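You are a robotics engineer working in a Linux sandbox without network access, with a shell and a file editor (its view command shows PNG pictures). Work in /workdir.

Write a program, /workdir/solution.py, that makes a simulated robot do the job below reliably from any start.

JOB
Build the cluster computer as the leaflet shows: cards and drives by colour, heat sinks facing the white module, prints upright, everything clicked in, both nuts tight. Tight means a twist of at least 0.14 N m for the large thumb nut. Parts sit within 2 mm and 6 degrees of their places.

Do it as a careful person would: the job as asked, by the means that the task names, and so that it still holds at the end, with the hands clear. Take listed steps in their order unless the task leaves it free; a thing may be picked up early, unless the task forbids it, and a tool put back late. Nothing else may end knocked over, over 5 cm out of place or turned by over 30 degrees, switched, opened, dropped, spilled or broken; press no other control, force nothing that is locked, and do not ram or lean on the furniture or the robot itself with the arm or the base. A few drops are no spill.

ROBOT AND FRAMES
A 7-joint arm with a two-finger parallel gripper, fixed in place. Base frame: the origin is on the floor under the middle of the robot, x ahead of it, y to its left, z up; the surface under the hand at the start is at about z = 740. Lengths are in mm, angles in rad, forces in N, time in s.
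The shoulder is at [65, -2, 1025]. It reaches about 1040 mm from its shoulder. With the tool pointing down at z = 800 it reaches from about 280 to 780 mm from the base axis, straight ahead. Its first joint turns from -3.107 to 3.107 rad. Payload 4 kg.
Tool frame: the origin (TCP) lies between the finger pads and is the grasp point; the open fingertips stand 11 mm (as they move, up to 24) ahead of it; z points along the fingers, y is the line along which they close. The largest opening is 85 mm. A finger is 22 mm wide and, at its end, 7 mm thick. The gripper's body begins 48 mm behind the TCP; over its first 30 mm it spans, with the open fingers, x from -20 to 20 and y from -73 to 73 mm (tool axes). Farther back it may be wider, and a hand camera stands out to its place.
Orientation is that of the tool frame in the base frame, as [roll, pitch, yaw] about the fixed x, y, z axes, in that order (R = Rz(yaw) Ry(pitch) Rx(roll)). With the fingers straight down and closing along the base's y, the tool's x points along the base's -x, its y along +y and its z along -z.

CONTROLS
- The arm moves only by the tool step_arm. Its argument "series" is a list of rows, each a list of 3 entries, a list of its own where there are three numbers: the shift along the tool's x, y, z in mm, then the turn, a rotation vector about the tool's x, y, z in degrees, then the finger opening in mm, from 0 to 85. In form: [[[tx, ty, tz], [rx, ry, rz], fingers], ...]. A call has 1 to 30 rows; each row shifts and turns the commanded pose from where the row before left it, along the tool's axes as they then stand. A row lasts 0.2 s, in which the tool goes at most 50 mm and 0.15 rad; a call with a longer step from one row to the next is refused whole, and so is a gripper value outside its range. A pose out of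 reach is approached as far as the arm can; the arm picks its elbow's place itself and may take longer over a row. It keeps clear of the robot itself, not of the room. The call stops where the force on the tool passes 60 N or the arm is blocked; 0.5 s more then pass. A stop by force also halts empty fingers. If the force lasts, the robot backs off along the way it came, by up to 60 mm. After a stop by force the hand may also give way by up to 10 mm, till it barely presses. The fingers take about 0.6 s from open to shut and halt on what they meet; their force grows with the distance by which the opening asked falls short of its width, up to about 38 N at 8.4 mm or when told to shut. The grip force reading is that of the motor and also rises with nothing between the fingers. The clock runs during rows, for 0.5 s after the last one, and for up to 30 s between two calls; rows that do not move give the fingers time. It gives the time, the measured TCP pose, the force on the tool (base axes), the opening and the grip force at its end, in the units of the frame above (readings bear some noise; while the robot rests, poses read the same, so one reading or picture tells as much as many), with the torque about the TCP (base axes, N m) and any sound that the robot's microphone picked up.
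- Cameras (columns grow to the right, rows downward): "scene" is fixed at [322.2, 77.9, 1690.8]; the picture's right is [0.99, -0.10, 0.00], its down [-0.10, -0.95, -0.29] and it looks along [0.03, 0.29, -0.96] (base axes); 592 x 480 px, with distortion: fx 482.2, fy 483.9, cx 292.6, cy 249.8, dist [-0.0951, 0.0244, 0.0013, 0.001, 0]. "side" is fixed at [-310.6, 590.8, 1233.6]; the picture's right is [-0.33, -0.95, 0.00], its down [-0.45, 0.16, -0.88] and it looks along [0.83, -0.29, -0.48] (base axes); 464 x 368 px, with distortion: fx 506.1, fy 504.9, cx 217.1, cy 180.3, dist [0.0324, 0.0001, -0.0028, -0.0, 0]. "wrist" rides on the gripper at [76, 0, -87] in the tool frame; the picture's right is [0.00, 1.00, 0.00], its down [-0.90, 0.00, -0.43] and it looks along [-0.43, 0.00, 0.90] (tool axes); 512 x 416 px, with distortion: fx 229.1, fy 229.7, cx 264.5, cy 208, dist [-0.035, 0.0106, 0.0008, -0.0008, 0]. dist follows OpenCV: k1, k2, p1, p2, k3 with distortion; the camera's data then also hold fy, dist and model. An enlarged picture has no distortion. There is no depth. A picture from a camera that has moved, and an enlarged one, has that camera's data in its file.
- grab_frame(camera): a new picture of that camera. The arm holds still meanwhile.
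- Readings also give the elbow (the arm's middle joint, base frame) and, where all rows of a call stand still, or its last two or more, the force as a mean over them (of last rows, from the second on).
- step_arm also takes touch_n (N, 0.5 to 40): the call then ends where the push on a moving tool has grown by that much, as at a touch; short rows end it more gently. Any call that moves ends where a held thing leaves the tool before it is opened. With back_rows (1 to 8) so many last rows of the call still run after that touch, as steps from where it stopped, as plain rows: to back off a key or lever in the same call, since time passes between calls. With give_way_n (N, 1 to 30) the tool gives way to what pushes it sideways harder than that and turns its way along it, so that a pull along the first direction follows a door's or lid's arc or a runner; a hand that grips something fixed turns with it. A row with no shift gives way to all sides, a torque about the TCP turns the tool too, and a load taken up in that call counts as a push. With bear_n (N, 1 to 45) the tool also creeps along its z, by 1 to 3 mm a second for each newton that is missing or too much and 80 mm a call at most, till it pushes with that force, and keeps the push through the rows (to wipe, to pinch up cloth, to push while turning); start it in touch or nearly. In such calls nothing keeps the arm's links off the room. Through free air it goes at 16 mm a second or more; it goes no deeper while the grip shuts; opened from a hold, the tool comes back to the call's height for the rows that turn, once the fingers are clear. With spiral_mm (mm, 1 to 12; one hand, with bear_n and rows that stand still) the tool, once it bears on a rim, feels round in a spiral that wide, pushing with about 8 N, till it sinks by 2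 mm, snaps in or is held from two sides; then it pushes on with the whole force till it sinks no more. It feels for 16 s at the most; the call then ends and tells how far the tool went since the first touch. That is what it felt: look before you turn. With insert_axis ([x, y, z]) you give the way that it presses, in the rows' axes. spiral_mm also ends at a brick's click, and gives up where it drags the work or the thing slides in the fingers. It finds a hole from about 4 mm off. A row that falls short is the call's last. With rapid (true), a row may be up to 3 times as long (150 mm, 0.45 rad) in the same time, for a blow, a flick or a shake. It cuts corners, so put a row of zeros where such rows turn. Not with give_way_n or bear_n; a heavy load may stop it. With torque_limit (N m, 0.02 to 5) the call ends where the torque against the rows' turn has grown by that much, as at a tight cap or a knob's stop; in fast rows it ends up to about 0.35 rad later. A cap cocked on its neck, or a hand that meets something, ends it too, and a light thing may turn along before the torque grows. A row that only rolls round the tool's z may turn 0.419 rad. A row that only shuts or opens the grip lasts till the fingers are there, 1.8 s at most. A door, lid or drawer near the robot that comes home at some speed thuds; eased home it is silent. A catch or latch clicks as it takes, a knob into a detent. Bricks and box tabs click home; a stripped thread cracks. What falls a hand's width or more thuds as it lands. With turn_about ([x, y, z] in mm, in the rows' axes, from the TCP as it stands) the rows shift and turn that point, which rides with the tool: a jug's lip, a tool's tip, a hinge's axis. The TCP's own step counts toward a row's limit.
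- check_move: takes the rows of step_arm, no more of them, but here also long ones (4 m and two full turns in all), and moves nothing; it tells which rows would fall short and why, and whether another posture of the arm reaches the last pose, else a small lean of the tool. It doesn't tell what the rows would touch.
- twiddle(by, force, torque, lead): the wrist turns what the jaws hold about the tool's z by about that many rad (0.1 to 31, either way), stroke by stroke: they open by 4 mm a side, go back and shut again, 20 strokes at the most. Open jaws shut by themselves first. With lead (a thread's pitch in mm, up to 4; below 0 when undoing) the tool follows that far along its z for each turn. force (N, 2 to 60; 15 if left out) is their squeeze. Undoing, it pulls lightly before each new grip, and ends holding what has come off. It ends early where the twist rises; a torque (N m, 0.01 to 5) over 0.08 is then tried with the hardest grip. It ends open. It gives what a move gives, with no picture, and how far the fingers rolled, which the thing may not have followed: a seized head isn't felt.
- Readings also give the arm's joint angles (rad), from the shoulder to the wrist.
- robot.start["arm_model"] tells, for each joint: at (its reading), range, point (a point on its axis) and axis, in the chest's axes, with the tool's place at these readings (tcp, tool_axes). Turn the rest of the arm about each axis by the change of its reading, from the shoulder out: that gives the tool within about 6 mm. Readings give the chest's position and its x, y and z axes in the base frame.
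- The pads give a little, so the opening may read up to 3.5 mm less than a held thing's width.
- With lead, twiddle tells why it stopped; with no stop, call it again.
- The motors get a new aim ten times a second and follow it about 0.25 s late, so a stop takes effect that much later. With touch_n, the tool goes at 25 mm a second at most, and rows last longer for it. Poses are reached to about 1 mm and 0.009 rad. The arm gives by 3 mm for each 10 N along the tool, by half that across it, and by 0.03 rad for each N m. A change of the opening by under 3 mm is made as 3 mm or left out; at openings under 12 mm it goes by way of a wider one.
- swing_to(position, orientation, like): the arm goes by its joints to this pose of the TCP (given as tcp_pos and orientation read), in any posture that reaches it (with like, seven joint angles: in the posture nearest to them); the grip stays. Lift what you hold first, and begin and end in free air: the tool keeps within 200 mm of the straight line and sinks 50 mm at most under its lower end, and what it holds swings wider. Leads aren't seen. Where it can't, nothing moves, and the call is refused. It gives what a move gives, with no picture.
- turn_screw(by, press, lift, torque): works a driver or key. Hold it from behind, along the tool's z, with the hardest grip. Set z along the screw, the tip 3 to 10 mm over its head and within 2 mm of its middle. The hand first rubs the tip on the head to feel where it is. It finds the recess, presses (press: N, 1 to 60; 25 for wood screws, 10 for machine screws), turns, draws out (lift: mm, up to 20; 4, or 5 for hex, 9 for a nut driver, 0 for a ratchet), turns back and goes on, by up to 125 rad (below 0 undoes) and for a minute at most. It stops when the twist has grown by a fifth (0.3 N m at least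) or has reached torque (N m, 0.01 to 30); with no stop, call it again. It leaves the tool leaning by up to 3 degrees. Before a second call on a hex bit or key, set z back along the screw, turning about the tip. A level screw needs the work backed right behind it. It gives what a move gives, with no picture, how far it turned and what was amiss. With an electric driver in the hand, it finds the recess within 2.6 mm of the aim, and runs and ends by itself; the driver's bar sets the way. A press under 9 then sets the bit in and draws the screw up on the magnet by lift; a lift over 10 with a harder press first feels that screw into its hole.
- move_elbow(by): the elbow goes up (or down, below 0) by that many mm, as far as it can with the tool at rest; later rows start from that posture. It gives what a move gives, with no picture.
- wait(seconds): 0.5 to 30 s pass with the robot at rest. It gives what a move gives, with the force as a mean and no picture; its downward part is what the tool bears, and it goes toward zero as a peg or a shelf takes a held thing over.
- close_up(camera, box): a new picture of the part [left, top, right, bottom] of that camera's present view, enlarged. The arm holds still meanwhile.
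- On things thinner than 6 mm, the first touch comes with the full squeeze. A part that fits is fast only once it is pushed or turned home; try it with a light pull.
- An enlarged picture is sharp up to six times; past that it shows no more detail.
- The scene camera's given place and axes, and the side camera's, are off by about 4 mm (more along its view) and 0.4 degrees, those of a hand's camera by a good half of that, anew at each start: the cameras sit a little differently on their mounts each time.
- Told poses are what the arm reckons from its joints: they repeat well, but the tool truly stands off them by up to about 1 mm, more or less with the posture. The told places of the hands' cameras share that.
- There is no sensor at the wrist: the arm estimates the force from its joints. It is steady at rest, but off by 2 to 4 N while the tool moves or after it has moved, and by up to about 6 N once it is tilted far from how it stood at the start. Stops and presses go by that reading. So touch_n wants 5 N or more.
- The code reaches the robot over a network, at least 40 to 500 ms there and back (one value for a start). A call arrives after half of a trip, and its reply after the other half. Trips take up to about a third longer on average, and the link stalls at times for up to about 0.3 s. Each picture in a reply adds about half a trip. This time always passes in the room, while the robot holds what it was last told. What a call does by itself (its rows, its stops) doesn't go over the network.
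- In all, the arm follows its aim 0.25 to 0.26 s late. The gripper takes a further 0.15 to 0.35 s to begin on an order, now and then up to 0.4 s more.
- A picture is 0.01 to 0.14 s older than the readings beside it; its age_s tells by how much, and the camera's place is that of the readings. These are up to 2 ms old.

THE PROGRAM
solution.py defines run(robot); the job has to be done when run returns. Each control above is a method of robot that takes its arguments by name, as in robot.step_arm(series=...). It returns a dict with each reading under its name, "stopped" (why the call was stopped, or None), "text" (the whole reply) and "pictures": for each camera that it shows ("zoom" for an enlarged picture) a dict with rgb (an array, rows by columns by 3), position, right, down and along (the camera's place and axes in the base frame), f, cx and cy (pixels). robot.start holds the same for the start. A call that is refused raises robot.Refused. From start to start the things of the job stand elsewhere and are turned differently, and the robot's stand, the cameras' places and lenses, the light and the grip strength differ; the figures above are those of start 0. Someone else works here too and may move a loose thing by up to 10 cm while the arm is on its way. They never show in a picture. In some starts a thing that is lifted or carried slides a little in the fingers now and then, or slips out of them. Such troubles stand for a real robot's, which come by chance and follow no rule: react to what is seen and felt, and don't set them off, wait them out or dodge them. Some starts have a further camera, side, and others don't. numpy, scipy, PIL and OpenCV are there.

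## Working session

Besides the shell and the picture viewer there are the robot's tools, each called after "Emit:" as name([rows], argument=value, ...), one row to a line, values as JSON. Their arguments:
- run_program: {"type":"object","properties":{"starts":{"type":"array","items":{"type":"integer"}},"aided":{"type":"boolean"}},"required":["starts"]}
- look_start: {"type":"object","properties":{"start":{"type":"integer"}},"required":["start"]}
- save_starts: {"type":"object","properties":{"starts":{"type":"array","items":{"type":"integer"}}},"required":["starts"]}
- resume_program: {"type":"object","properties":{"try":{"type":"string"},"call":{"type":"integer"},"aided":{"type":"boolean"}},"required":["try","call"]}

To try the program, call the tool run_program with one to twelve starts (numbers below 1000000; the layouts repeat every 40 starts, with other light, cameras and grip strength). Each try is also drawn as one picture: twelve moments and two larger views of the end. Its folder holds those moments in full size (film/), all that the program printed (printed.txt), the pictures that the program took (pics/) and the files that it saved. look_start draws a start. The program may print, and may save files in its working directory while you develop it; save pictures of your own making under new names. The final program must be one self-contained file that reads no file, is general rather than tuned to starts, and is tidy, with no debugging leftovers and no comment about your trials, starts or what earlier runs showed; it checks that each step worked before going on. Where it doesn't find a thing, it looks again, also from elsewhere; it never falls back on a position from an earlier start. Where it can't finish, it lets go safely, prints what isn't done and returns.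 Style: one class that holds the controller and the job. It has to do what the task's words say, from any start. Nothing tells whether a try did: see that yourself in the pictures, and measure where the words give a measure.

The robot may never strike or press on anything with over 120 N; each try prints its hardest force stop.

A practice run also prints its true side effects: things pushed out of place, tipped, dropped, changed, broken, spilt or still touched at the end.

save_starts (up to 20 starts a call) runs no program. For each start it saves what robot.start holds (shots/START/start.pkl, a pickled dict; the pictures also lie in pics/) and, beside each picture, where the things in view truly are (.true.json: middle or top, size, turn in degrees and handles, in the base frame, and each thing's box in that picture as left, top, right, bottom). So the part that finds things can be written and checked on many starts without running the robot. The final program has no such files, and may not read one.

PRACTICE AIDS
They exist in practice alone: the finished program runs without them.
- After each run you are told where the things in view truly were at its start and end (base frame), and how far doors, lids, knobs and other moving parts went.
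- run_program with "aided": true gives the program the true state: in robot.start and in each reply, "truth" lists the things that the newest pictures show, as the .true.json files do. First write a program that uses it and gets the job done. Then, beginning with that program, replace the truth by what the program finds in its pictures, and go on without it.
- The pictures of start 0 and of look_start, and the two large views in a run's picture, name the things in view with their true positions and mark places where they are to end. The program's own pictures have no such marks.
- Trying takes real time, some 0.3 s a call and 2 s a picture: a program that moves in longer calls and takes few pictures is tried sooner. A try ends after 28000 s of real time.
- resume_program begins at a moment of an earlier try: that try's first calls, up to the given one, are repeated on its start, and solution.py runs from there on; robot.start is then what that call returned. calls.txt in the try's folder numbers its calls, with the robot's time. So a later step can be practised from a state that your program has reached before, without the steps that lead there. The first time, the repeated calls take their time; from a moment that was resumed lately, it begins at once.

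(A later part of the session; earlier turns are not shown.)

```bash
cd /workdir; sed -n 350,385p src/a_geom.py; cat src/c_find.py
```

```text
def edges_in_view(thing, at, view, others=()):
    """The visible samples of a shape's edges: places and directions in its frame, weights, and their numbers."""
    eye = apply(inv(at), view.camera[:3, 3])
    place, first, second = thing.edges[:, :3], thing.edges[:, 3:6], thing.edges[:, 6:9]
    rounding, outline, crease = thing.edges[:, 9:].T
    axis = place - rounding[:, None] * (first + second)
    ray = unit(eye - axis)
    a, b = (ray * first).sum(1), (ray * second).sum(1)
    both = (a > 0) & (b > 0)
    out = np.where(both[:, None], first + second, abs(b)[:, None] * first + abs(a)[:, None] * second)
    place = axis + rounding[:, None] * unit(out)
    weight = np.where(both, crease, outline) * (np.maximum(a, b) > 0.04)
    keep = np.flatnonzero(weight > 0)
    keep = keep[in_sight(place[keep], at, view, others)]
    keep = keep[~hidden(place[keep], eye, thing.solids, own=True)]
    return place[keep], np.cross(first[keep], second[keep]), weight[keep], keep


def edge_search(thing, at, view, others, reach):
    """For each visible edge sample, the steps of colour found across it within reach (mm)."""
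    place, along, weight, number = edges_in_view(thing, at, view, others)
    if len(place) < 4:
        return None
    points = apply(at, place)
    pixel = project(view, points)
    run = unit(project(view, apply(at, place + 0.1 * along)) - pixel)
    across = np.c_[-run[:, 1], run[:, 0]]
    scale = view.f / apply(inv(view.camera), points)[:, 2]
    span = int(min(reach * np.median(scale), 60)) + 4
    steps = np.arange(-span, span + 1.0)
    grid = pixel[:, None] + steps[None, :, None] * across[:, None]
    profile = sum(sample(view.image, grid + shift * run[:, None]) for shift in (-1.5, 0, 1.5)) / 3
    slope = norm(profile[:, 2:] - profile[:, :-2])
    left, middle, right = slope[:, :-2], slope[:, 1:-1], slope[:, 2:]


# ---------------------------------------------------------------- finding things by their colours
# A tone is the logarithm of the brightness and of the ratios of red and of blue to green, less that of the mat.

GREY = np.array([0.05, -0.025])
HUES = {'red': (-5, 14, 0.4), 'orange': (-46, 12, 0.42), 'yellow': (-80, 12, 0.35), 'gold': (-72, 14, 0.25),
        'green': (-141, 15, 0.3), 'board': (-135, 25, 0.13), 'blue': (141, 20, 0.3), 'navy': (131, 30, 0.1)}


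def ramp(values, low, high):
    return np.clip((values - low) / (high - low), 0, 1)


def tones(image):
    logs = np.log(image + 8.0)
    return np.stack([logs.mean(-1), logs[..., 0] - logs[..., 1], logs[..., 2] - logs[..., 1]], -1)


def mat_tone(views):
    """The tone of the bluish grey that most of the pictures' area shows."""
    values = np.vstack([tones(view.image[::6, ::6]).reshape(-1, 3) for view in views])
    values = values[(norm(values[:, 1:] - (-0.06, 0.04)) < 0.2) & (values[:, 0] > 4.3)]
    if len(values) < 100:
        return np.array([5.0, -0.06, 0.04])
    trials = values[::len(values) // 100]
    counts = np.array([(norm((values - trial) / (5, 1, 1)) < 0.025).sum() for trial in trials])
    return trials[np.argmax(counts * np.exp(2 * trials[:, 0] + 8 * (trials[:, 2] - trials[:, 1])))]


def likeness(tone, colour):
    """How well tones suit the name of a colour, from 0 to 1."""
    light, tint = tone[..., 0], tone[..., 1:] - GREY
    strength = np.hypot(tint[..., 0], tint[..., 1])
    if colour in HUES:
        hue, span, least = HUES[colour]
        off = np.degrees(abs(wrap(np.arctan2(tint[..., 1], tint[..., 0]) - np.radians(hue))))
        match = ramp(off, span + 10, span) * ramp(strength, 0.7 * least, 1.3 * least)
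        return match * ramp(light, -0.1, -0.22) * ramp(strength, 0.45, 0.3) if colour == 'navy' else match
    plain = ramp(strength, 0.2, 0.13)
    if colour == 'white':
        return plain * ramp(tone[..., 1] - tone[..., 2], 0.055, 0.105) * ramp(light, -0.9, -0.6)
    if colour == 'silver':
        return plain * ramp(light, -0.4, 0.0)
    if colour == 'black':
        return plain * ramp(light, -0.35, -0.6)
    if colour == 'dark':
        return ramp(light, -0.25, -0.55) * ramp(strength, 0.5, 0.3)
    if colour in ('mat', 'lit mat'):
        return ramp(np.hypot(tone[..., 1], tone[..., 2]), 0.07, 0.04) * ramp(light - 0.3 * (colour != 'mat'), -0.8, -0.55)
    return plain * ramp(light, -1.1, -0.7)


def colour_map(view, colour):
    """A picture's likeness to a colour; for 'open', where it shows the room and not the hand."""
    if colour not in view.maps:
        if colour == 'open':
            view.maps[colour] = np.ones(view.image.shape[:2], np.float32)
            for body, at in view.cover:
                for solid in body.solids:
                    points = apply(at, np.vstack([solid.corners, skin(solid)]))
                    points = points[apply(inv(view.camera), points)[:, 2] > 5]
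                    if len(points):
                        cv2.fillConvexPoly(view.maps[colour], cv2.convexHull(project(view, points).astype(np.int32)), 0)
            view.maps[colour] = cv2.erode(view.maps[colour], np.ones((5, 5)))
        elif colour == 'gleam':
            light, width = tones(view.image)[..., 0], int(16 * view.f / view.range) | 1
            ridges = cv2.morphologyEx(light, cv2.MORPH_TOPHAT, cv2.getStructuringElement(cv2.MORPH_ELLIPSE, (width, width)))
            view.maps[colour] = (ramp(ridges, 0.04, 0.2) * colour_map(view, 'grey')).astype(np.float32)
        else:
            view.maps[colour] = likeness(tones(view.image) - view.mat, colour).astype(np.float32)
    return view.maps[colour]


def from_above(views, colour, corner, cell, count, heights):
    """A map of where a colour fills all of the given heights, as a mean over the pictures, and their number."""
    total, seen = np.zeros((2, count, count), np.float32)
    for view in views:
        lens = np.array([[view.f, 0, view.centre[0]], [0, view.f, view.centre[1]], [0, 0, 1]]) @ inv(view.camera)[:3]
        warps = [lens @ np.array([[cell, 0, corner[0]], [0, cell, corner[1]], [0, 0, z], [0, 0, 1]]) for z in heights]
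        shown, filled = (np.min([cv2.warpPerspective(colour_map(view, name), warp, (count, count),
                                                     flags=cv2.INTER_LINEAR | cv2.WARP_INVERSE_MAP)
                                 for warp in warps], 0) for name in ('open', colour))
        total += shown * filled
        seen += shown
    return total / (seen + 0.5), seen


def sightings(key, rest, views, centre, radius, most):
    """The likeliest poses of a thing that rests on the table in a given way, and how its patch of colour stands out."""
    half, middle = abs(rest[:3, :3]) @ key.half, apply(rest, key.centre)
    cell = max(1.0, half[:2].min() / 4)
    corner, count = centre[:2] - radius, int(2 * radius / cell)
    heights = centre[2] + middle[2] + (np.array([-0.8, 0.8]) * half[2] if half[2] > 2 else np.zeros(1))
    filled, _ = from_above(views, key.colour, corner, cell, count, heights)
    margin = max(3.0, half[:2].min() / 2)
    steps = cell * np.arange(-int((norm(half[:2]) + 2 * margin) / cell), int((norm(half[:2]) + 2 * margin) / cell) + 1)
    grid = np.stack(np.meshgrid(steps, steps), -1)
    disc = key.round and abs(rest[2, 2]) > 0.9
    yaws = np.linspace(0, np.pi, 1 if disc else int(np.clip(8 * half[:2].max() / half[:2].min(), 18, 36)), False)
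    best, best_yaw = np.zeros((2, count, count), np.float32)
    for yaw in yaws:
        outside = norm(grid) - half[0] if disc else (abs(grid @ pose(turn=yaw * Z)[:2, :2]) - half[:2]).max(-1)
        inner, outer = outside < -0.3, (outside > 0.7) & (outside < 0.7 + margin)
        score = cv2.filter2D(filled, -1, inner / inner.sum() - outer / outer.sum())
        best_yaw[score > best], best = yaw, np.maximum(best, score)
    peaks = np.argwhere((best > 0.12) & (best == cv2.dilate(best, np.ones((9, 9)))))
    peaks = peaks[norm(cell * peaks - radius) < radius]
    peaks = sorted(peaks, key=lambda peak: -best[tuple(peak)])[:most]
    return [(pose(np.r_[corner + cell * peak[::-1], centre[2]], float(best_yaw[tuple(peak)]) * Z)
             @ pose(-middle * (1, 1, 0)) @ rest, best[tuple(peak)]) for peak in peaks]


def face_points(solid, count=4):
    """Points spread over a solid's faces, count by count on each, and the normals there."""
    shares = np.array(list(product((2 * np.arange(count) + 1) / count - 1, repeat=2)))
    normals = np.repeat(np.vstack([np.eye(3), -np.eye(3)]), len(shares), 0)
    points = np.vstack([np.insert(shares, k, side, 1) for side in (1, -1) for k in range(3)])
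    if solid.round:
        points[:, :2] = unit(points[:, :2]) * np.where(normals[:, 2:] == 0, 1, 0.7)
        normals[:, :2] = points[:, :2] * (normals[:, 2:] == 0)
    return solid.centre + points * solid.half, normals


def colour_match(thing, at, views, others=()):
    """How well the pictures show a shape's colours where they should, from 0 to 1.

    A dark plug counts only where the thing has fallen over and bares it.
    """
    matches = []
    for solid in thing.solids:
        if solid.colour and (solid.colour != 'dark' or at[2, 2] < 0.8):
            points, normals = face_points(solid)
            total = weight = 0.0
            for view in views:
                eye = apply(inv(at), view.camera[:3, 3])
                facing = (unit(eye - points) * normals).sum(1)
                keep = np.flatnonzero(facing > 0.15)
                keep = keep[in_sight(points[keep], at, view, others)]
                keep = keep[~hidden(points[keep], eye, thing.solids, own=True)]
                if len(keep):
                    pixels = project(view, apply(at, points[keep]))[None]
                    total += sample(colour_map(view, solid.colour), pixels)[0] @ facing[keep] ** 2
                    weight += facing[keep] @ facing[keep]
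            if weight > 0.1:
                matches.append(total / weight)
    return (np.mean(matches) + np.min(matches)) / 2 if matches else 0.0


def fin_evidence(at, view):
    """Over zero where a card shows stripes just if its heat sink faces the camera; zero where the picture can't tell."""
    eye = apply(inv(at), view.camera[:3, 3]) - 38 * Z
    if abs(unit(eye)[0]) < 0.35 or view.f / norm(eye) < 1.8:
        return 0.0
    side, heights = np.sign(eye[0]), np.arange(31, 46, 0.3)
    points = np.array([[(10 * side, y, z) for y in range(-12, 13)] for z in heights])
    levels = tones(sample(view.image, project(view, apply(at, points))))[..., 0].mean(1)
    levels -= np.polyval(np.polyfit(heights, levels, 2), heights)
    return side * min(abs(np.mean(levels * np.exp(2j * np.pi * heights / FIN_PITCH))) - 0.02, 0.02)


def facing(part, at, views, others):
    """How much more a part's shade, lettering or fins show where they should than half a turn away."""
    if part.shade is None:
        return 0.0
    if part.kind == 'card' and at[2, 2] < 0.8:
        return sum(fin_evidence(at, view) for view in views if len(in_sight(38 * Z[None], at, view, others)))
    levels = []
    for points in (part.shade, part.shade * (-1, -1, 1)):
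        values = []
        for view in views:
            keep = in_sight(points, at, view, others)
            keep = keep[~hidden(points[keep], apply(inv(at), view.camera[:3, 3]), part.shape.solids, own=True)]
            if len(keep):
                values += list(tones(sample(view.image, project(view, apply(at, points[keep]))[None]))[0, :, 0])
        if len(values) < len(points) / 2:
            return 0.0
        levels.append(-abs(np.diff(values)).mean() if part.kind == 'module' else np.mean(values))
    return levels[1] - levels[0]


def best_views(thing, at, views, most=3):
    """Those pictures that show most of a shape, in most detail."""
    points = thing.skin[::4]
    worth = [len(in_sight(points, at, view, ())) ** 2 * view.f / norm(view.camera[:3, 3] - at[:3, 3]) for view in views]
    return [views[k] for k in np.argsort(worth)[::-1][:most] if worth[k] > 0.2 * max(worth) and worth[k] > 0]


def settle(part, at, views, others, spread, tilt=None):
    """Fits a loose thing to pictures, and rates the result by its edges and its colours."""
    best = best_views(part.shape, at, views)
    tilt = tilt or (0.1 if part.kind == 'backplane' else 0.004 if abs(at[2, :3]).max() > 0.9999 else 0.02)
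    frame = pose(apply(at, part.shape.middle))
    spin = 1e-4 if part.turns > 2 and abs(at[2, 2]) > 0.99 else spread / max(part.shape.radius, 20)
    found = fit(part.shape, at, best, others, (spread, spread, 0.6 + 30 * tilt, tilt, tilt, spin), frame,
                (spread, spread / 2, 0.6, 0.3))
    shade = facing(part, found.at, views, others)
    if shade < 0:
        found = fit(part.shape, found.at @ pose(turn=np.pi * Z), best, others,
                    (1, 1, 0.6 + 30 * tilt, tilt, tilt, spin), frame, (0.6, 0.3))
    found.match, found.shade = colour_match(part.shape, found.at, views, others), min(abs(shade), 0.25)
    found.score = found.support * min(1.0, found.match / (part.vivid if at[2, 2] > 0.8 else 0.85))
    return found


def resettle(part, views, others):
    """Fits a thing anew to pictures, and tells whether it has been knocked askew since it was last seen."""
    same = settle(part, part.at, views, others, 3.0)
    askew = max((settle(part, part.at @ pose(turn=slope * Y), views, others, 4.0, 0.15) for slope in (0, -0.15, 0.15)),
                key=lambda found: found.score)
    same.knocked, askew.knocked = False, True
    return askew if askew.score > max(same.score + 0.1, 0.5) else same


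def taken(part, at, others):
    """Whether a part at this pose would be where another thing is, or where it has been mistaken before."""
    spot = apply(at, part.key.centre)
    return (any(distance(apply(inv(frame), spot)[None], other.solids) < 2 for other, frame in others)
            or any(norm(spot - decoy) < 8 for decoy in part.decoys))


def search(part, rests, views, centre, radius, others):
    """The places of a thing round a point on the table that are worth a thought, the best rated first."""
    guesses = []
    for rest in rests:
        for at, contrast in sightings(part.key, rest, views, centre, radius, 40):
            if not taken(part, at, others):
                spot = apply(at, part.key.centre)
                shown = [view for view in views if len(in_sight(part.shape.corners, at, view, ()))]
                for turn in (0, np.pi) if part.kind in ('chassis', 'backplane', 'card') else (0,):
                    guess = about(spot, turn * Z) @ at
                    guesses.append((contrast * colour_match(part.shape, guess, shown), guess, shown))
    places = [settle(part, guess @ pose(turn=slope * Y), shown, others, max(3.0, part.shape.radius / 25))
              for promise, guess, shown in sorted(guesses, key=lambda entry: -entry[0])[:10] if promise > 0.04
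              for slope in ((0, -0.15, 0.15, -0.3, 0.3) if part.kind == 'backplane' else (0,))]
    return sorted(places, key=lambda found: -found.score)


def silhouette_rating(thing, views):
    """A function that rates many poses of a shape by how its colours fill its outline in pictures, and end there."""
    body, probes = thing.solids[0], []
    halo = SimpleNamespace(**{**vars(body), 'half': body.half + 2.5})
    for solid, share in [(body, 1.8), (halo, -0.8)] + [(solid, 0.3) for solid in thing.solids[1:] if solid.colour]:
        count = 6 if solid.colour == body.colour else 3
        points, normals = face_points(solid, count)
        faces, whole = solid.half.prod() / solid.half, body if solid is halo else solid
        weights = share * (abs(normals) @ faces) * 2 / count ** 2 / sum(whole.half.prod() / whole.half)
        maps = [cv2.GaussianBlur(colour_map(view, solid.colour.replace('grey', 'gleam')) * colour_map(view, 'open'),
                                 (0, 0), view.f / view.range) - (solid.colour != body.colour) for view in views]
        probes.append((np.float32(points - body.centre).T, np.float32(normals).T, np.float32(weights), maps))

    def rating(places, turns):
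        total, seen = 0.0, 0.5
        for number, view in enumerate(views):
            middles = np.float32(apply(inv(view.camera), places))
            shown = cv2.remap(colour_map(view, 'open'), np.float32(project(view, places))[None], None, cv2.INTER_NEAREST)[0]
            axes = np.float32(view.camera[:3, :3].T @ turns)
            toward = -(unit(middles)[:, None] @ axes)[:, 0]
            for points, normals, weights, maps in probes:
                local = (axes.reshape(-1, 3) @ points).reshape(len(places), 3, -1) + middles[..., None]
                columns, rows = (np.float32(view.centre[k]) + np.float32(view.f) * local[:, k] / local[:, 2] for k in (0, 1))
                values = cv2.remap(maps[number], columns, rows, cv2.INTER_LINEAR)
                total += shown * ((values * (toward @ normals).clip(0)) @ weights)
            seen += shown
        return total / seen
    return rating


def tumbles(thing, views, centre, radius):
    """Poses of any attitude and height at which a shape suits the colours of pictures, the best first.

    Many random poses, where the pictures agree on the colour of its body, are each improved by random steps.
    """
    random, body, cell = np.random.default_rng(0), thing.solids[0], 3.0
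    corner, silhouettes = centre - (radius, radius, 0), silhouette_rating(thing, views)

    def rating(places, turns):
        matrices = turns.as_matrix()
        lowest = (matrices[:, 2] @ (thing.corners - body.centre).T).min(1) + places[:, 2] - centre[2]
        return silhouettes(places, matrices) + lowest.clip(None, 0) / 30

    filled = np.array([from_above(views, body.colour.replace('grey', 'gleam'), corner, cell, int(2 * radius / cell),
                                  [centre[2] + height])[0] for height in np.arange(0, 130, cell)], float).T ** 6
    chance = (filled / (gaussian_filter(filled, body.half.max() / cell) + 0.002) + 1e-9).ravel()
    places = corner + cell * np.c_[np.unravel_index(random.choice(chance.size, 1000, p=chance / chance.sum()), filled.shape)]
    turns = Rotation.from_quat(random.normal(size=(len(places), 4)))
    ratings = rating(places, turns)
    for size in np.geomspace(1, 0.1, 90):
        shifts, spins = random.normal(0, size, (2, *places.shape)) * (random.random((2, *places.shape)) < 0.5)
        shifted = places + turns.apply(shifts * (3 + body.half / 4))
        turned = turns * Rotation.from_rotvec(0.5 * spins)
        trial = rating(shifted, turned)
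        better = trial > ratings
        places[better], turns[better], ratings[better] = shifted[better], turned[better], trial[better]
    return [pose(places[k], turns[k].as_matrix()) @ pose(-body.centre) for k in np.argsort(-ratings) if ratings[k] > 0.03]


def unexplained(view, colour, others):
    """A copy of a picture in which a colour counts for little where known things account for it."""
    weight = np.ones(view.image.shape[:2], np.float32)
    solids = [(apply(at, solid.corners), solid.colour) for thing, at in others for solid in thing.solids]
    for corners, own in sorted(solids, key=lambda solid: solid[0][:, 2].max()):
        if apply(inv(view.camera), corners)[:, 2].min() > 20:
            cv2.fillConvexPoly(weight, cv2.convexHull(project(view, corners).astype(np.int32)),
                               0.3 if own == colour or (own, colour) == ('board', 'green') else 1.0)
    return SimpleNamespace(**{**vars(view), 'maps': {**view.maps, colour: colour_map(view, colour) * weight}})


def could_rest(part, at, table, others):
    """Whether a part at this pose is clear of the table and of other things, yet near enough to one of them."""
    height = apply(at, part.shape.corners)[:, 2].min() - table
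    core = apply(at, part.shape.solids[0].centre + np.vstack([0 * Z, 0.7 * np.diag(part.shape.solids[0].half),
                                                              -0.7 * np.diag(part.shape.solids[0].half)]))
    return (height > -3 and (bool(part.ups) or at[2, 2] > 0.5)
            and all(distance(apply(inv(frame), core), other.solids) > -1 for other, frame in others)
            and (height < 25 or clearance(part.shape, at, others, 5) < 5))


def search_fallen(part, views, centre, radius, others, starts=()):
    """Like search, for a part that may lie or lean in any way; starts are poses to try among the others."""
    body, guesses = part.shape.solids[0], []
    views = [unexplained(view, body.colour, others) for view in views]
    for at in tumbles(part.shape, views, centre, radius):
        near = [guess for guess in guesses if norm(apply(guess, body.centre) - apply(at, body.centre)) < 25]
        if (len(guesses) < 40 and len(near) < 14
                and all(norm(apply(guess, part.shape.corners) - apply(at, part.shape.corners)).max() > 7 for guess in near)
                and not taken(part, at, others) and could_rest(part, at, centre[2] - 3, others)):
            guesses.append(at)
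    standing = [found for height in {0, part.stand}
                for found in search(part, [pose(height * Z)], views, centre, radius, others)[:2]]
    if part.kind == 'pillar':
        guesses += [found.at @ about(part.key.centre, 0.22 * np.array([np.cos(way), np.sin(way), 0]))
                    for found in standing for way in np.arange(6) * np.pi / 3]
    places = [settle(part, righted(part, at), views, others, 3.0, 0.15) for at in guesses + list(starts)]
    places = sorted(places + standing, key=lambda found: -found.score)
    places += [settle(part, righted(part, found.at @ about(body.centre, np.pi * axis)), views, others, 2.0, 0.1)
               for found in places[:4] for axis in (X, Y, Z, 0 * Z)]
    lying = []
    for found, up in product(sorted(places, key=lambda found: -found.score)[:12], part.ups):
        at = resting(part, found.at, up, centre[2])
        if (abs(found.at[2, :3] @ up) > 0.3 or part.kind == 'drive') and abs(apply(at - found.at, body.centre)[2]) < 9:
            if all(norm(apply(at - other, part.shape.corners)).max() > 3 for other in lying):
                lying.append(at)
    for at in lying:
        places.append(settle(part, at, views, others, 3.0, 0.004))
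        places[-1].at = raised(places[-1].at, centre[2] - apply(places[-1].at, part.shape.corners)[:, 2].min())
        places[-1].score *= 1.08
    places = [found for found in places if could_rest(part, found.at, centre[2], others) and not taken(part, found.at, others)]
    return sorted(places, key=lambda found: -found.score * (1 + 0.5 * found.shade * (part.kind != 'card')))


def ground_map(views, centre, things):
    """A map of how high things stand round a point on the table, and the roomiest spots on the mat.

    Whatever is neither known nor bare mat is taken for a low thing.
    """
    cell, count = 4.0, 250
    corner = centre[:2] - cell * count / 2
    heights = np.where(from_above(views, 'lit mat', corner, cell, count, [centre[2]])[0] > 0.4, 0, 20).astype(np.float32)
    for body, at in things:
        for solid in body.solids:
            points = apply(at, solid.corners)
            outline = cv2.convexHull(np.rint((points[:, :2] - corner) / cell).astype(np.int32))
            heights = np.maximum(heights, cv2.fillConvexPoly(0 * heights, outline, points[:, 2].max() - centre[2]))
    places = corner + cell * np.stack(np.meshgrid(*[np.arange(count)] * 2), -1)
    room = cell * cv2.distanceTransform((heights == 0).astype(np.uint8), cv2.DIST_L2, 5)
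    worth = room.clip(0, 70) - (abs(norm(places - SHOULDER[:2]) - 500) - 80).clip(0) / 3
    spots = []
    for _ in range(3):
        spots.append(np.r_[places[np.unravel_index(worth.argmax(), worth.shape)], centre[2]])
        worth[norm(places - spots[-1][:2]) < 90] = -np.inf
    return SimpleNamespace(corner=corner, cell=cell, spots=spots, table=centre[2],
                           heights=cv2.dilate(heights, np.ones((3, 3))))


def crowding(ground, points):
    """How deep points reach into what stands on the table, all told."""
    cells = np.rint((points[:, :2] - ground.corner) / ground.cell).astype(int).clip(0, len(ground.heights) - 1)
    heights = ground.heights[cells[:, 1], cells[:, 0]]
    return ((heights + 8 - points[:, 2] + ground.table).clip(0) * (heights > 0)).sum()


def leaflet(views, centre):
    """The most evident leaflet behind a point, searched as a sloping sheet of white; None if there is none."""
    cell, count, slope = 6.0, 260, np.radians(60)
    corner, heights = centre[:2] - cell * count / 2, (0, 8, 30, 70, 130)
    maps = []
    for height in heights:
        (white, seen), (mat, _) = (from_above(views, colour, corner, cell, count, [centre[2] + height])
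                                   for colour in ('white', 'mat'))
        maps.append(white - 0.3 * seen.clip(0, 1) - 2 * mat if height else -2 * white)
    steps = cell * np.arange(-36, 37)
    grid = np.stack(np.meshgrid(steps, steps), -1)
    best, foot = 0.0, None
    for yaw in bearing(centre) - np.pi / 2 + np.arange(-0.8, 0.8, 0.04):
        along, back = np.moveaxis(grid @ pose(turn=yaw * Z)[:2, :2], -1, 0)
        score = 0.0
        for height, evidence in zip(heights, maps):
            row = ramp(abs(back - (height / np.tan(slope) if height else -12)), 8, 0) * (abs(along) < LEAFLET_WIDTH / 2)
            score += cv2.filter2D(evidence, -1, row / row.sum())
        if score.max() > best:
            peak = np.unravel_index(score.argmax(), score.shape)
            best, foot = score.max(), pose(np.r_[corner + cell * np.array(peak[::-1]), centre[2]], yaw * Z)
    if foot is None:
        return None
    found = fit(leaflet_shape(3), foot @ pose(turn=slope * X), views, (), (10, 10, 2, 0.01, 1e-3, 0.04), foot,
                (10, 5, 2.5, 1.2))
    return found.at if best * found.support > 0.22 else None
```

```bash
cd /workdir; sed -n 1,410p src/d_job.py
```

```text
# ---------------------------------------------------------------- the controller and the job

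SURE = 0.48        # the rating from which a sighting counts as the thing itself
LIGHT_TOUCH = 8.0  # N
NUT_TWIST = 0.22   # N m, safely over what counts as tight
NUT_PITCH = 0.7    # mm
REGRIP = 3.0       # what setting a part down, or turning it in the fingers, counts against an awkward grip


class Trouble(Exception):
    """A step that didn't work out."""


class Builder:
    """Moves the arm, looks through its cameras and builds the kit, one part after the other."""

    def __init__(self, robot):
        self.robot = robot
        self.table = 740.0
        self.chassis = None
        self.chassis_shape = chassis_shape()
        self.parts = kit()
        self.leaflets = []
        self.surveys = 0
        self.held = self.hold = self.in_hand = self.gripped = None
        self.stage = self.ground = None
        self.snags = []
        self.clicked = False
        self.sightings = []
        self.camera_error = np.eye(4)
        self.bias = np.zeros(3)
        self.mat = None
        self.note(robot.start)
        self.gap = min(85.0, robot.start['finger_gap'])
        wrist = robot.start['pictures']['wrist']
        self.mount = inv(self.tool) @ self.camera_pose(wrist)
        self.lens = self.view_of(wrist)

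    # ------------------------------------------------------------ moving

    def note(self, reply):
        """Takes in the readings of a reply, and notices the loss of a held part."""
        self.state = reply
        self.tool = pose(reply['tcp_pos'] + self.bias, Rotation.from_euler('xyz', reply['orientation']).as_matrix())
        self.listen(reply)
        if self.held and (reply['finger_gap'] < self.hold.width - 5 or 'left the tool' in (reply['stopped'] or '')):
            part, self.held = self.held, None
            part.at, part.hint, part.upset, part.decoys = None, self.tool[:3, 3], True, []
            raise Trouble('it slipped out of the fingers')

    def listen(self, reply):
        self.clicked |= any(line.startswith('heard') and ('snap' in line or 'click' in line)
                            for line in reply['text'].splitlines())

    def follow(self, poses, **options):
        """Leads the tool through closely spaced poses; tells whether it got to the last one."""
        poses = [self.tool] + poses
        steps = [offset(a, b) for a, b in zip(poses, poses[1:])]
        rows = [[step[:3].round(3).tolist(), np.degrees(step[3:]).round(3).tolist(), float(self.gap)] for step in steps]
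        for first in range(0, len(rows), 30):
            self.note(self.robot.step_arm(series=rows[first:first + 30], **options))
            miss = offset(poses[min(first + 30, len(rows))], self.tool)
            if self.state['stopped'] or norm(miss[:3]) > 8 or norm(miss[3:]) > 0.05:
                return False
        return True

    def move(self, *goals, stride=45.0, pause=0, **options):
        """Moves the tool to one pose after the other, then rests for some rows."""
        poses = [self.tool]
        for goal in goals:
            twist = np.clip(self.state['joint angles'][6], -1, 1) if len(poses) == 1 else 0.0
            poses += path(poses[-1], goal, stride, twist)
        return self.follow(poses[1:] + [poses[-1]] * pause, **options)

    def nudge(self, goal, **options):
        """A fine move; it leaves out a turn that is too small for the arm to make."""
        if norm(offset(self.tool, goal)[3:]) < 0.009:
            point = self.in_hand[:3, 3] if self.held else np.zeros(3)
            goal = pose(apply(goal, point) - apply(self.tool, point)) @ self.tool
        return self.move(goal, **options)

    def set_gap(self, gap):
        self.gap = gap
        self.move(pause=1)

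    def draw_back(self, distance):
        """Takes the hand up and out; a second go makes up for a stop by the force that is still on it."""
        clear = drawn_in(backed(self.tool, distance))
        return self.move(clear, stride=20) or self.move(clear, stride=20)

    def aloft(self, tool, extra=0.0):
        """The pose over a given one at which the hand and its load pass over all but the leaflets."""
        tops = [apply(at, body.corners)[:, 2].max() for body, at in self.surroundings(tall=False)]
        lowest = min(apply(at, body.corners)[:, 2].min() for body, at in self.load(tool))
        return drawn_in(raised(tool, max(max(tops + [self.table + 100]) + 20 + extra - lowest, 0)))

    def load(self, tool):
        """The hand and what it holds, each as a shape and its pose."""
        if self.held:
            return [(hand_shape(self.hold.width), tool), (self.held.shape, tool @ self.in_hand)]
        return [(hand_shape(round(self.gap)), tool)]

    def clear_of_leaflets(self, tool):
        return all(clearance(body, at, self.leaflets) > 10 for body, at in self.load(tool))

    def travel(self, goal):
        """Goes to a pose by way of free air."""
        step = offset(self.tool, goal)
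        way = [goal]
        if norm(step[:3]) > 25 or norm(step[3:]) > 0.2:
            for extra in range(0, 200, 40):
                way = [self.aloft(self.tool, extra), self.aloft(goal, extra), goal]
                if all(map(self.clear_of_leaflets, path(way[0], way[1], 25)[:-1])):
                    break
        if not self.move(*way):
            raise Trouble('the arm was held up on its way')

    def swing(self, tool):
        """Goes to a pose in free air by the joints, so that the elbow ends up straight over the arm."""
        direction, *_, twist = posture(tool)
        try:
            self.note(self.robot.swing_to(position=tool[:3, 3].tolist(),
                                          orientation=Rotation.from_matrix(tool[:3, :3]).as_euler('xyz').tolist(),
                                          like=[direction, 0.4, 0.0, 1.4, 0.0, 1.3, twist]))
        except self.robot.Refused:
            self.travel(tool)

    # ------------------------------------------------------------ looking

    @staticmethod
    def camera_pose(picture):
        axes = np.c_[picture['right'], picture['down'], picture['along']]
        return pose(picture['position'], Rotation.from_matrix(axes).as_matrix())

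    def view_of(self, picture):
        return SimpleNamespace(camera=self.camera_pose(picture), f=picture['f'], cover=[], rgb=picture['rgb'],
                               maps={}, mat=self.mat, range=picture['position'][2] - self.table,
                               centre=np.array([picture['cx'], picture['cy']]),
                               image=cv2.GaussianBlur(picture['rgb'].astype(np.float32), (0, 0), 1.0))

    def look(self, points):
        """An enlarged picture from the wrist that shows these points."""
        self.lens.camera = self.tool @ self.mount
        size = np.array(self.lens.image.shape[1::-1])
        pixels = np.clip(project(self.lens, points), 0, size)
        middle, half = (pixels.max(0) + pixels.min(0)) / 2, np.maximum(np.ptp(pixels, axis=0) / 2 + 4, size / 12)
        return self.enlarge(np.r_[np.clip(middle - half, 0, size - 40), np.clip(middle + half, 40, size)])

    def look_round(self, bottom=0.57):
        """Two enlarged pictures that show what the wrist camera sees past the fingers."""
        size = np.tile(self.lens.image.shape[1::-1], 2)
        return [self.enlarge(size * (left, bottom - 0.57, left + 0.57, bottom)) for left in (0, 0.43)]

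    def enlarge(self, box):
        reply = self.robot.close_up(camera='wrist', box=[int(value) for value in box])
        self.listen(reply)
        view = self.view_of(reply['pictures']['zoom'])
        view.told = view.camera
        self.reckon(view.told)
        view.tool = self.tool
        view.camera = view.told @ self.camera_error
        view.cover = [(hand_shape(round(min(self.state['finger_gap'], 85)), False), self.tool)] + self.leaflets
        return view

    def reckon(self, camera):
        """Reconciles the tool's readings with the told places of the wrist camera, which are steadier."""
        self.sightings.append((self.tool[:3, :3], camera[:3, 3] - self.state['tcp_pos'],
                               self.tool[:3, :3].T @ camera[:3, :3]))
        turns, gaps, mounts = map(np.array, zip(*self.sightings))
        terms = np.vstack([np.c_[turn, np.eye(3)] for turn in turns] + [0.2 * np.eye(6)[:3]])
        solution = np.linalg.lstsq(terms, np.r_[gaps.ravel(), 0.2 * CAMERA_MOUNT], rcond=None)[0]
        self.mount, self.bias = pose(solution[:3], Rotation.from_matrix(mounts.mean(0)).as_matrix()), solution[3:]
        self.tool = camera @ inv(self.mount)

    def viewpoint(self, target, twist, height, slant=0.15):
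        """The tool pose from which the camera, about this high over a point, has it well clear of the fingers."""
        for height in height + np.arange(0, 200, 25):
            tool = pointing_down((0, 0, 0), bearing(target) + twist)
            tool[:3, 3] = target + height * Z - apply(tool @ self.mount, (0, 0, 0)) + slant * height * tool[:3, 0]
            tool = leaned(tool, target)
            if all(clearance(body, at, self.surroundings()) > 10 for body, at in self.load(tool)):
                break
        return tool

    def peer(self, target, twist, height):
        """Pictures of the table round a point."""
        self.travel(self.viewpoint(target, twist, height))
        return self.look_round()

    # ------------------------------------------------------------ knowing where things are

    def surroundings(self, apart_from=None, tall=True):
        """The known things on the table, each as a shape and its pose."""
        things = [(part.shape, part.at) for part in self.parts
                  if part.at is not None and part is not apart_from and part is not self.held]
        if self.chassis is not None:
            things.append((self.chassis_shape, self.chassis))
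        return things + (self.leaflets if tall else [])

    def assembly(self):
        """The chassis with all that is built into it, as one shape."""
        return joined([(self.chassis_shape, np.eye(4))] + [(part.shape, part.seat) for part in self.parts if part.done])

    def place_chassis(self, at):
        self.chassis = pose(np.r_[at[:2, 3], self.table], heading(at) * Z)
        for part in self.parts:
            if part.seated:
                part.at = self.chassis @ part.seat

    def spot_chassis(self, views, centre, radius):
        """Searches pictures for the chassis; tells whether they show it."""
        places = search(model('chassis', self.assembly(), self.chassis_shape.solids[0]), [np.eye(4)], views, centre,
                        radius, ())
        if places and places[0].score > 0.4:
            self.place_chassis(places[0].at)
            return True
        return False

    def find_chassis(self):
        """Looks for the chassis, first in the direction in which the scene camera looks."""
        scene = self.camera_pose(self.robot.start['pictures']['scene'])
        ahead = bearing(apply(scene, (self.table - scene[2, 3]) / scene[2, 2] * Z))
        for turn, radius in ((0, 500), (-0.5, 560), (0.5, 560), (0, 380), (-1.1, 480), (1.1, 480), (0, 660)):
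            spot = apply(pose(SHOULDER * (1, 1, 0), (ahead + turn) * Z), (radius, 0, self.table))
            self.swing(self.viewpoint(spot, 0, 420))
            views = self.look_round()
            for view in views:
                view.mat = mat_tone(views)
            if self.spot_chassis(views, spot, 400):
                return
        raise Trouble('the chassis is nowhere to be seen')

    def calibrate(self):
        """Measures the chassis from several sides, and with it how the wrist camera sits on its mount."""
        centre = apply(self.chassis, (0, 10, 10))
        views = []
        for twist, height in ((-2.0, 230), (-0.7, 290), (0.7, 230), (2.0, 290)):
            self.travel(self.viewpoint(centre, twist, height))
            views.append(self.look(bounds(self.chassis_shape, self.chassis, 5)))
            if len(views) == 1:
                self.chassis = fit(self.chassis_shape, self.chassis, views, (), (10, 10, 1, 0.001, 0.001, 0.1),
                                   widths=(6, 3, 1.5, 0.8)).at
        stiffness = np.diag(np.array([20, 20, 0.5, 1e-4, 1e-4, 0.1, 3, 3, 3, 0.005, 0.005, 0.005]) ** -2.0)
        start, step = pose(np.r_[self.chassis[:2, 3], self.table], heading(self.chassis) * Z), np.zeros(12)
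        for width in (2.5, 1.5, 0.8, 0.5, 0.3):
            searches = [edge_search(self.chassis_shape, self.chassis, view, (), 3 * width) for view in views]
            for _ in range(4):
                normal, pull = stiffness.copy(), -stiffness @ step
                for found in filter(None, searches):
                    error, trust = edge_errors(found, self.chassis, width)
                    slopes = np.c_[edge_slopes(found, self.chassis, self.chassis),
                                   -edge_slopes(found, self.chassis, found.view.camera)]
                    normal += (slopes.T * trust * 0.15 / width) @ slopes
                    pull += (slopes.T * trust * 0.15 / width) @ error
                step += np.linalg.solve(normal, pull)
                self.chassis, self.camera_error = moved(start, step[:6]), moved(np.eye(4), step[6:])
                for view in views:
                    view.camera = view.told @ self.camera_error
        self.table, self.mat = self.chassis[2, 3], mat_tone(views)

    def look_about(self):
        """Pictures from all round the chassis, each time from other places."""
        centre = self.chassis[:3, 3]
        frame = pose(centre, (bearing(centre) + 0.35 * (self.surveys % 3)) * Z)
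        self.surveys += 1
        places = ((-100, 160, 0), (70, 220, 0.6), (230, 150, 0), (230, -130, 0), (60, -170, -0.6), (-100, -130, 0))
        return [view for outward, left, twist in places for view in self.peer(apply(frame, (outward, left, 0)), twist, 400)]

    def survey(self):
        """Looks for the leaflets and the loose parts."""
        centre, views = self.chassis[:3, 3], self.look_about()
        while self.surveys == 1 and len(self.leaflets) < 3 and (at := leaflet(views, centre)) is not None:
            self.leaflets.append((leaflet_shape(130, 3), at))
            for view in views:
                view.cover.append(self.leaflets[-1])
                view.maps.pop('open', None)
        self.review(views, centre, 480)
        self.identify([part for part in self.parts if part.at is None and not part.upset], views, centre, 480)

    def review(self, views, centre, radius, after_fall=False):
        """Checks the loose parts round a point against new pictures; a falling part may have knocked them."""
        for part in self.parts:
            if part.at is not None and not part.seated and norm((part.at[:3, 3] - centre)[:2]) < radius:
                found = resettle(part, views, self.surroundings(apart_from=part))
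                if found.score < (0.45 if after_fall else 0.3):
                    part.at, part.hint, part.upset = None, part.at[:3, 3], part.upset or after_fall
                elif found.knocked:
                    part.at, part.hint, part.upset = found.at, found.at[:3, 3], True

    def identify(self, parts, views, centre, radius):
        """Gives lost parts the best rated places in the pictures; like parts tend to stand together."""
        def rank(pair):
            found, part = pair
            company = any(other.kind == part.kind and 15 < norm((near.at - found.at)[:3, 3]) < 100
                          for near, other in pairs if near.score > 0.4)
            return norm((found.at[:3, 3] - centre)[:2]) / 2000 - found.score - 0.15 * company

        others = self.surroundings()
        places = {part.name: part for part in parts}
        places = {name: search(part, [pose(part.stand * Z)], views, centre, radius, others) for name, part in places.items()}
        pairs = [(found, part) for part in parts for found in places[part.name] if found.score > 0.15]
        doubtful = set()
        for found, part in sorted(pairs, key=rank):
            if part.at is None and id(part) not in doubtful and not taken(part, found.at, self.surroundings()):
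                if found.score > SURE:
                    part.at, part.hint = found.at, None
                else:
                    part.hint = found.at[:3, 3]
                    doubtful.add(id(part))
        for part in parts:
            if part.at is not None and facing(part, part.at, views, self.surroundings(apart_from=part)) < 0:
                part.at = part.at @ pose(turn=np.pi * Z)
            if all(other.at is not None for other in parts if other.name == part.name) and not part.decoys:
                part.decoys = [apply(found.at, part.key.centre) for found in places[part.name]
                               if norm((found.at - part.at)[:3, 3]) > 30 and not taken(part, found.at, self.surroundings())]

    def examine(self, part, guess):
        """Looks closely, from three sides, at a part that may lie in any way; gives the best rated pose or None."""
        middle, views = apply(guess, part.shape.middle), []
        for twist in (-2.0, 0.0, 2.0):
            self.travel(self.viewpoint(middle, twist, 230, 0.45))
            views.append(self.look(middle + SIGNS * (part.shape.radius + 8)))
        places = search_fallen(part, views, np.r_[middle[:2], self.table], part.shape.radius + 20,
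                               self.surroundings(apart_from=part), [guess])
        return places[0] if places and places[0].score > SURE + 0.07 * (part.kind != 'card') else None

    def track_down(self, part, views, centre, radius):
        """Examines the places where pictures seem to show a fallen part, and gives it the best of them."""
        tried, results = [], []
        for found in search_fallen(part, views, centre, radius, self.surroundings(apart_from=part)):
            middle = apply(found.at, part.shape.middle)
            if found.score > 0.2 and len(tried) < 4 and all(norm(middle - other) > 20 + part.shape.radius / 2 for other in tried):
                tried.append(middle)
                results += filter(None, [self.examine(part, found.at)])
                if results and results[-1].score > 0.68:
                    break
        if results:
            part.at = max(results, key=lambda found: found.score).at

    def inspect_hint(self, part):
        """Takes a closer look round the place where a part may be."""
        if part.at is None and part.hint is not None:
            spot, part.hint = np.r_[part.hint[:2], self.table], None
            views = []
            for twist in (-1.7, 0.0, 1.7) if part.upset else (-1.0, 1.0):
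                self.travel(self.viewpoint(spot, twist, 310, 0.35))
                views += self.look_round(0.7)
            if part.upset:
                self.review(views, spot, 130, after_fall=True)
                self.track_down(part, views, spot, 220)
            else:
                self.identify([part], views, spot, 180)

    def hunt(self, part):
        """Looks for a part until its place is known: first where it may be, then all over the mat."""
        hint = part.hint
        self.inspect_hint(part)
        if part.at is None and not part.upset:
            self.survey()
            self.inspect_hint(part)
            if part.at is None:
                part.hint, part.upset, part.decoys = hint, True, []
                self.inspect_hint(part)
        if part.at is None:
            self.track_down(part, self.look_about(), self.chassis[:3, 3], 420)
        if part.at is None:
            part.hint, part.upset, part.decoys = hint, False, []
            raise Trouble('it is nowhere to be seen')

    # ------------------------------------------------------------ choosing a grip

    def strain(self, tool, gap, others, lift):
        """How awkward a tool pose is: infinite if it is out of reach or the hand has no room there."""
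        hand = hand_shape(round(gap))
        if (hand.corners @ tool[2, :3]).min() + tool[2, 3] < self.table + 0.5:
            return np.inf
        if not (in_reach(tool) and in_reach(backed(tool, lift))):
            return np.inf
        room = 8.0
        for body, back in ((hand, 0), (hand, 25), (hand, 55), (hand_shape(round(gap - 7)), 0)) if others else ():
            room = clearance(body, backed(tool, back), others, room)
            if room < 0.5:
                return np.inf
        snags = sum(1 + 1.5 * (snag[:3, 2] @ tool[:3, 2] > 0.95) for snag in self.snags
                    if norm(apply(snag, 20 * Z) - apply(tool, 20 * Z)) < 12 and abs(snag[:3, 1] @ tool[:3, 1]) > 0.97)
        return (8 - room) / 8 + 2 * lean(tool) + max(0, abs(posture(tool)[5]) - 2.2) + snags

    def strain_on_mat(self, tool, gap, others=()):
        """Like strain, with regard to all that the map of the table shows under the back of the hand."""
        cost = self.strain(tool, gap, others, 30)
        if cost < np.inf:
            points = hand_shape(round(gap)).skin[::4]
            cost += crowding(self.ground, apply(tool, points[points[:, 2] < -10])) / 100
        return cost

    def best_pose(self, part, at, tool, gap, lift):
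        """Of the like poses of a part at a place, the least awkward for a given hold, and how awkward it is."""
        others = self.surroundings(apart_from=part)
        choices = [at @ pose(turn=2 * np.pi * turn / part.turns * Z) for turn in range(part.turns)]
        choices.sort(key=lambda choice: abs(posture(choice @ tool)[5] - posture(self.tool)[5]))
        best = (np.inf, None)
        for rank, choice in enumerate(choices):
            if best[0] > 0.05 * rank:
                cost = 0.05 * rank + self.strain(choice @ tool, gap, others, lift)
                best = min(best, (cost, choice), key=lambda pair: pair[0])
        return best

    def strain_at_seat(self, part, tool, width):
```

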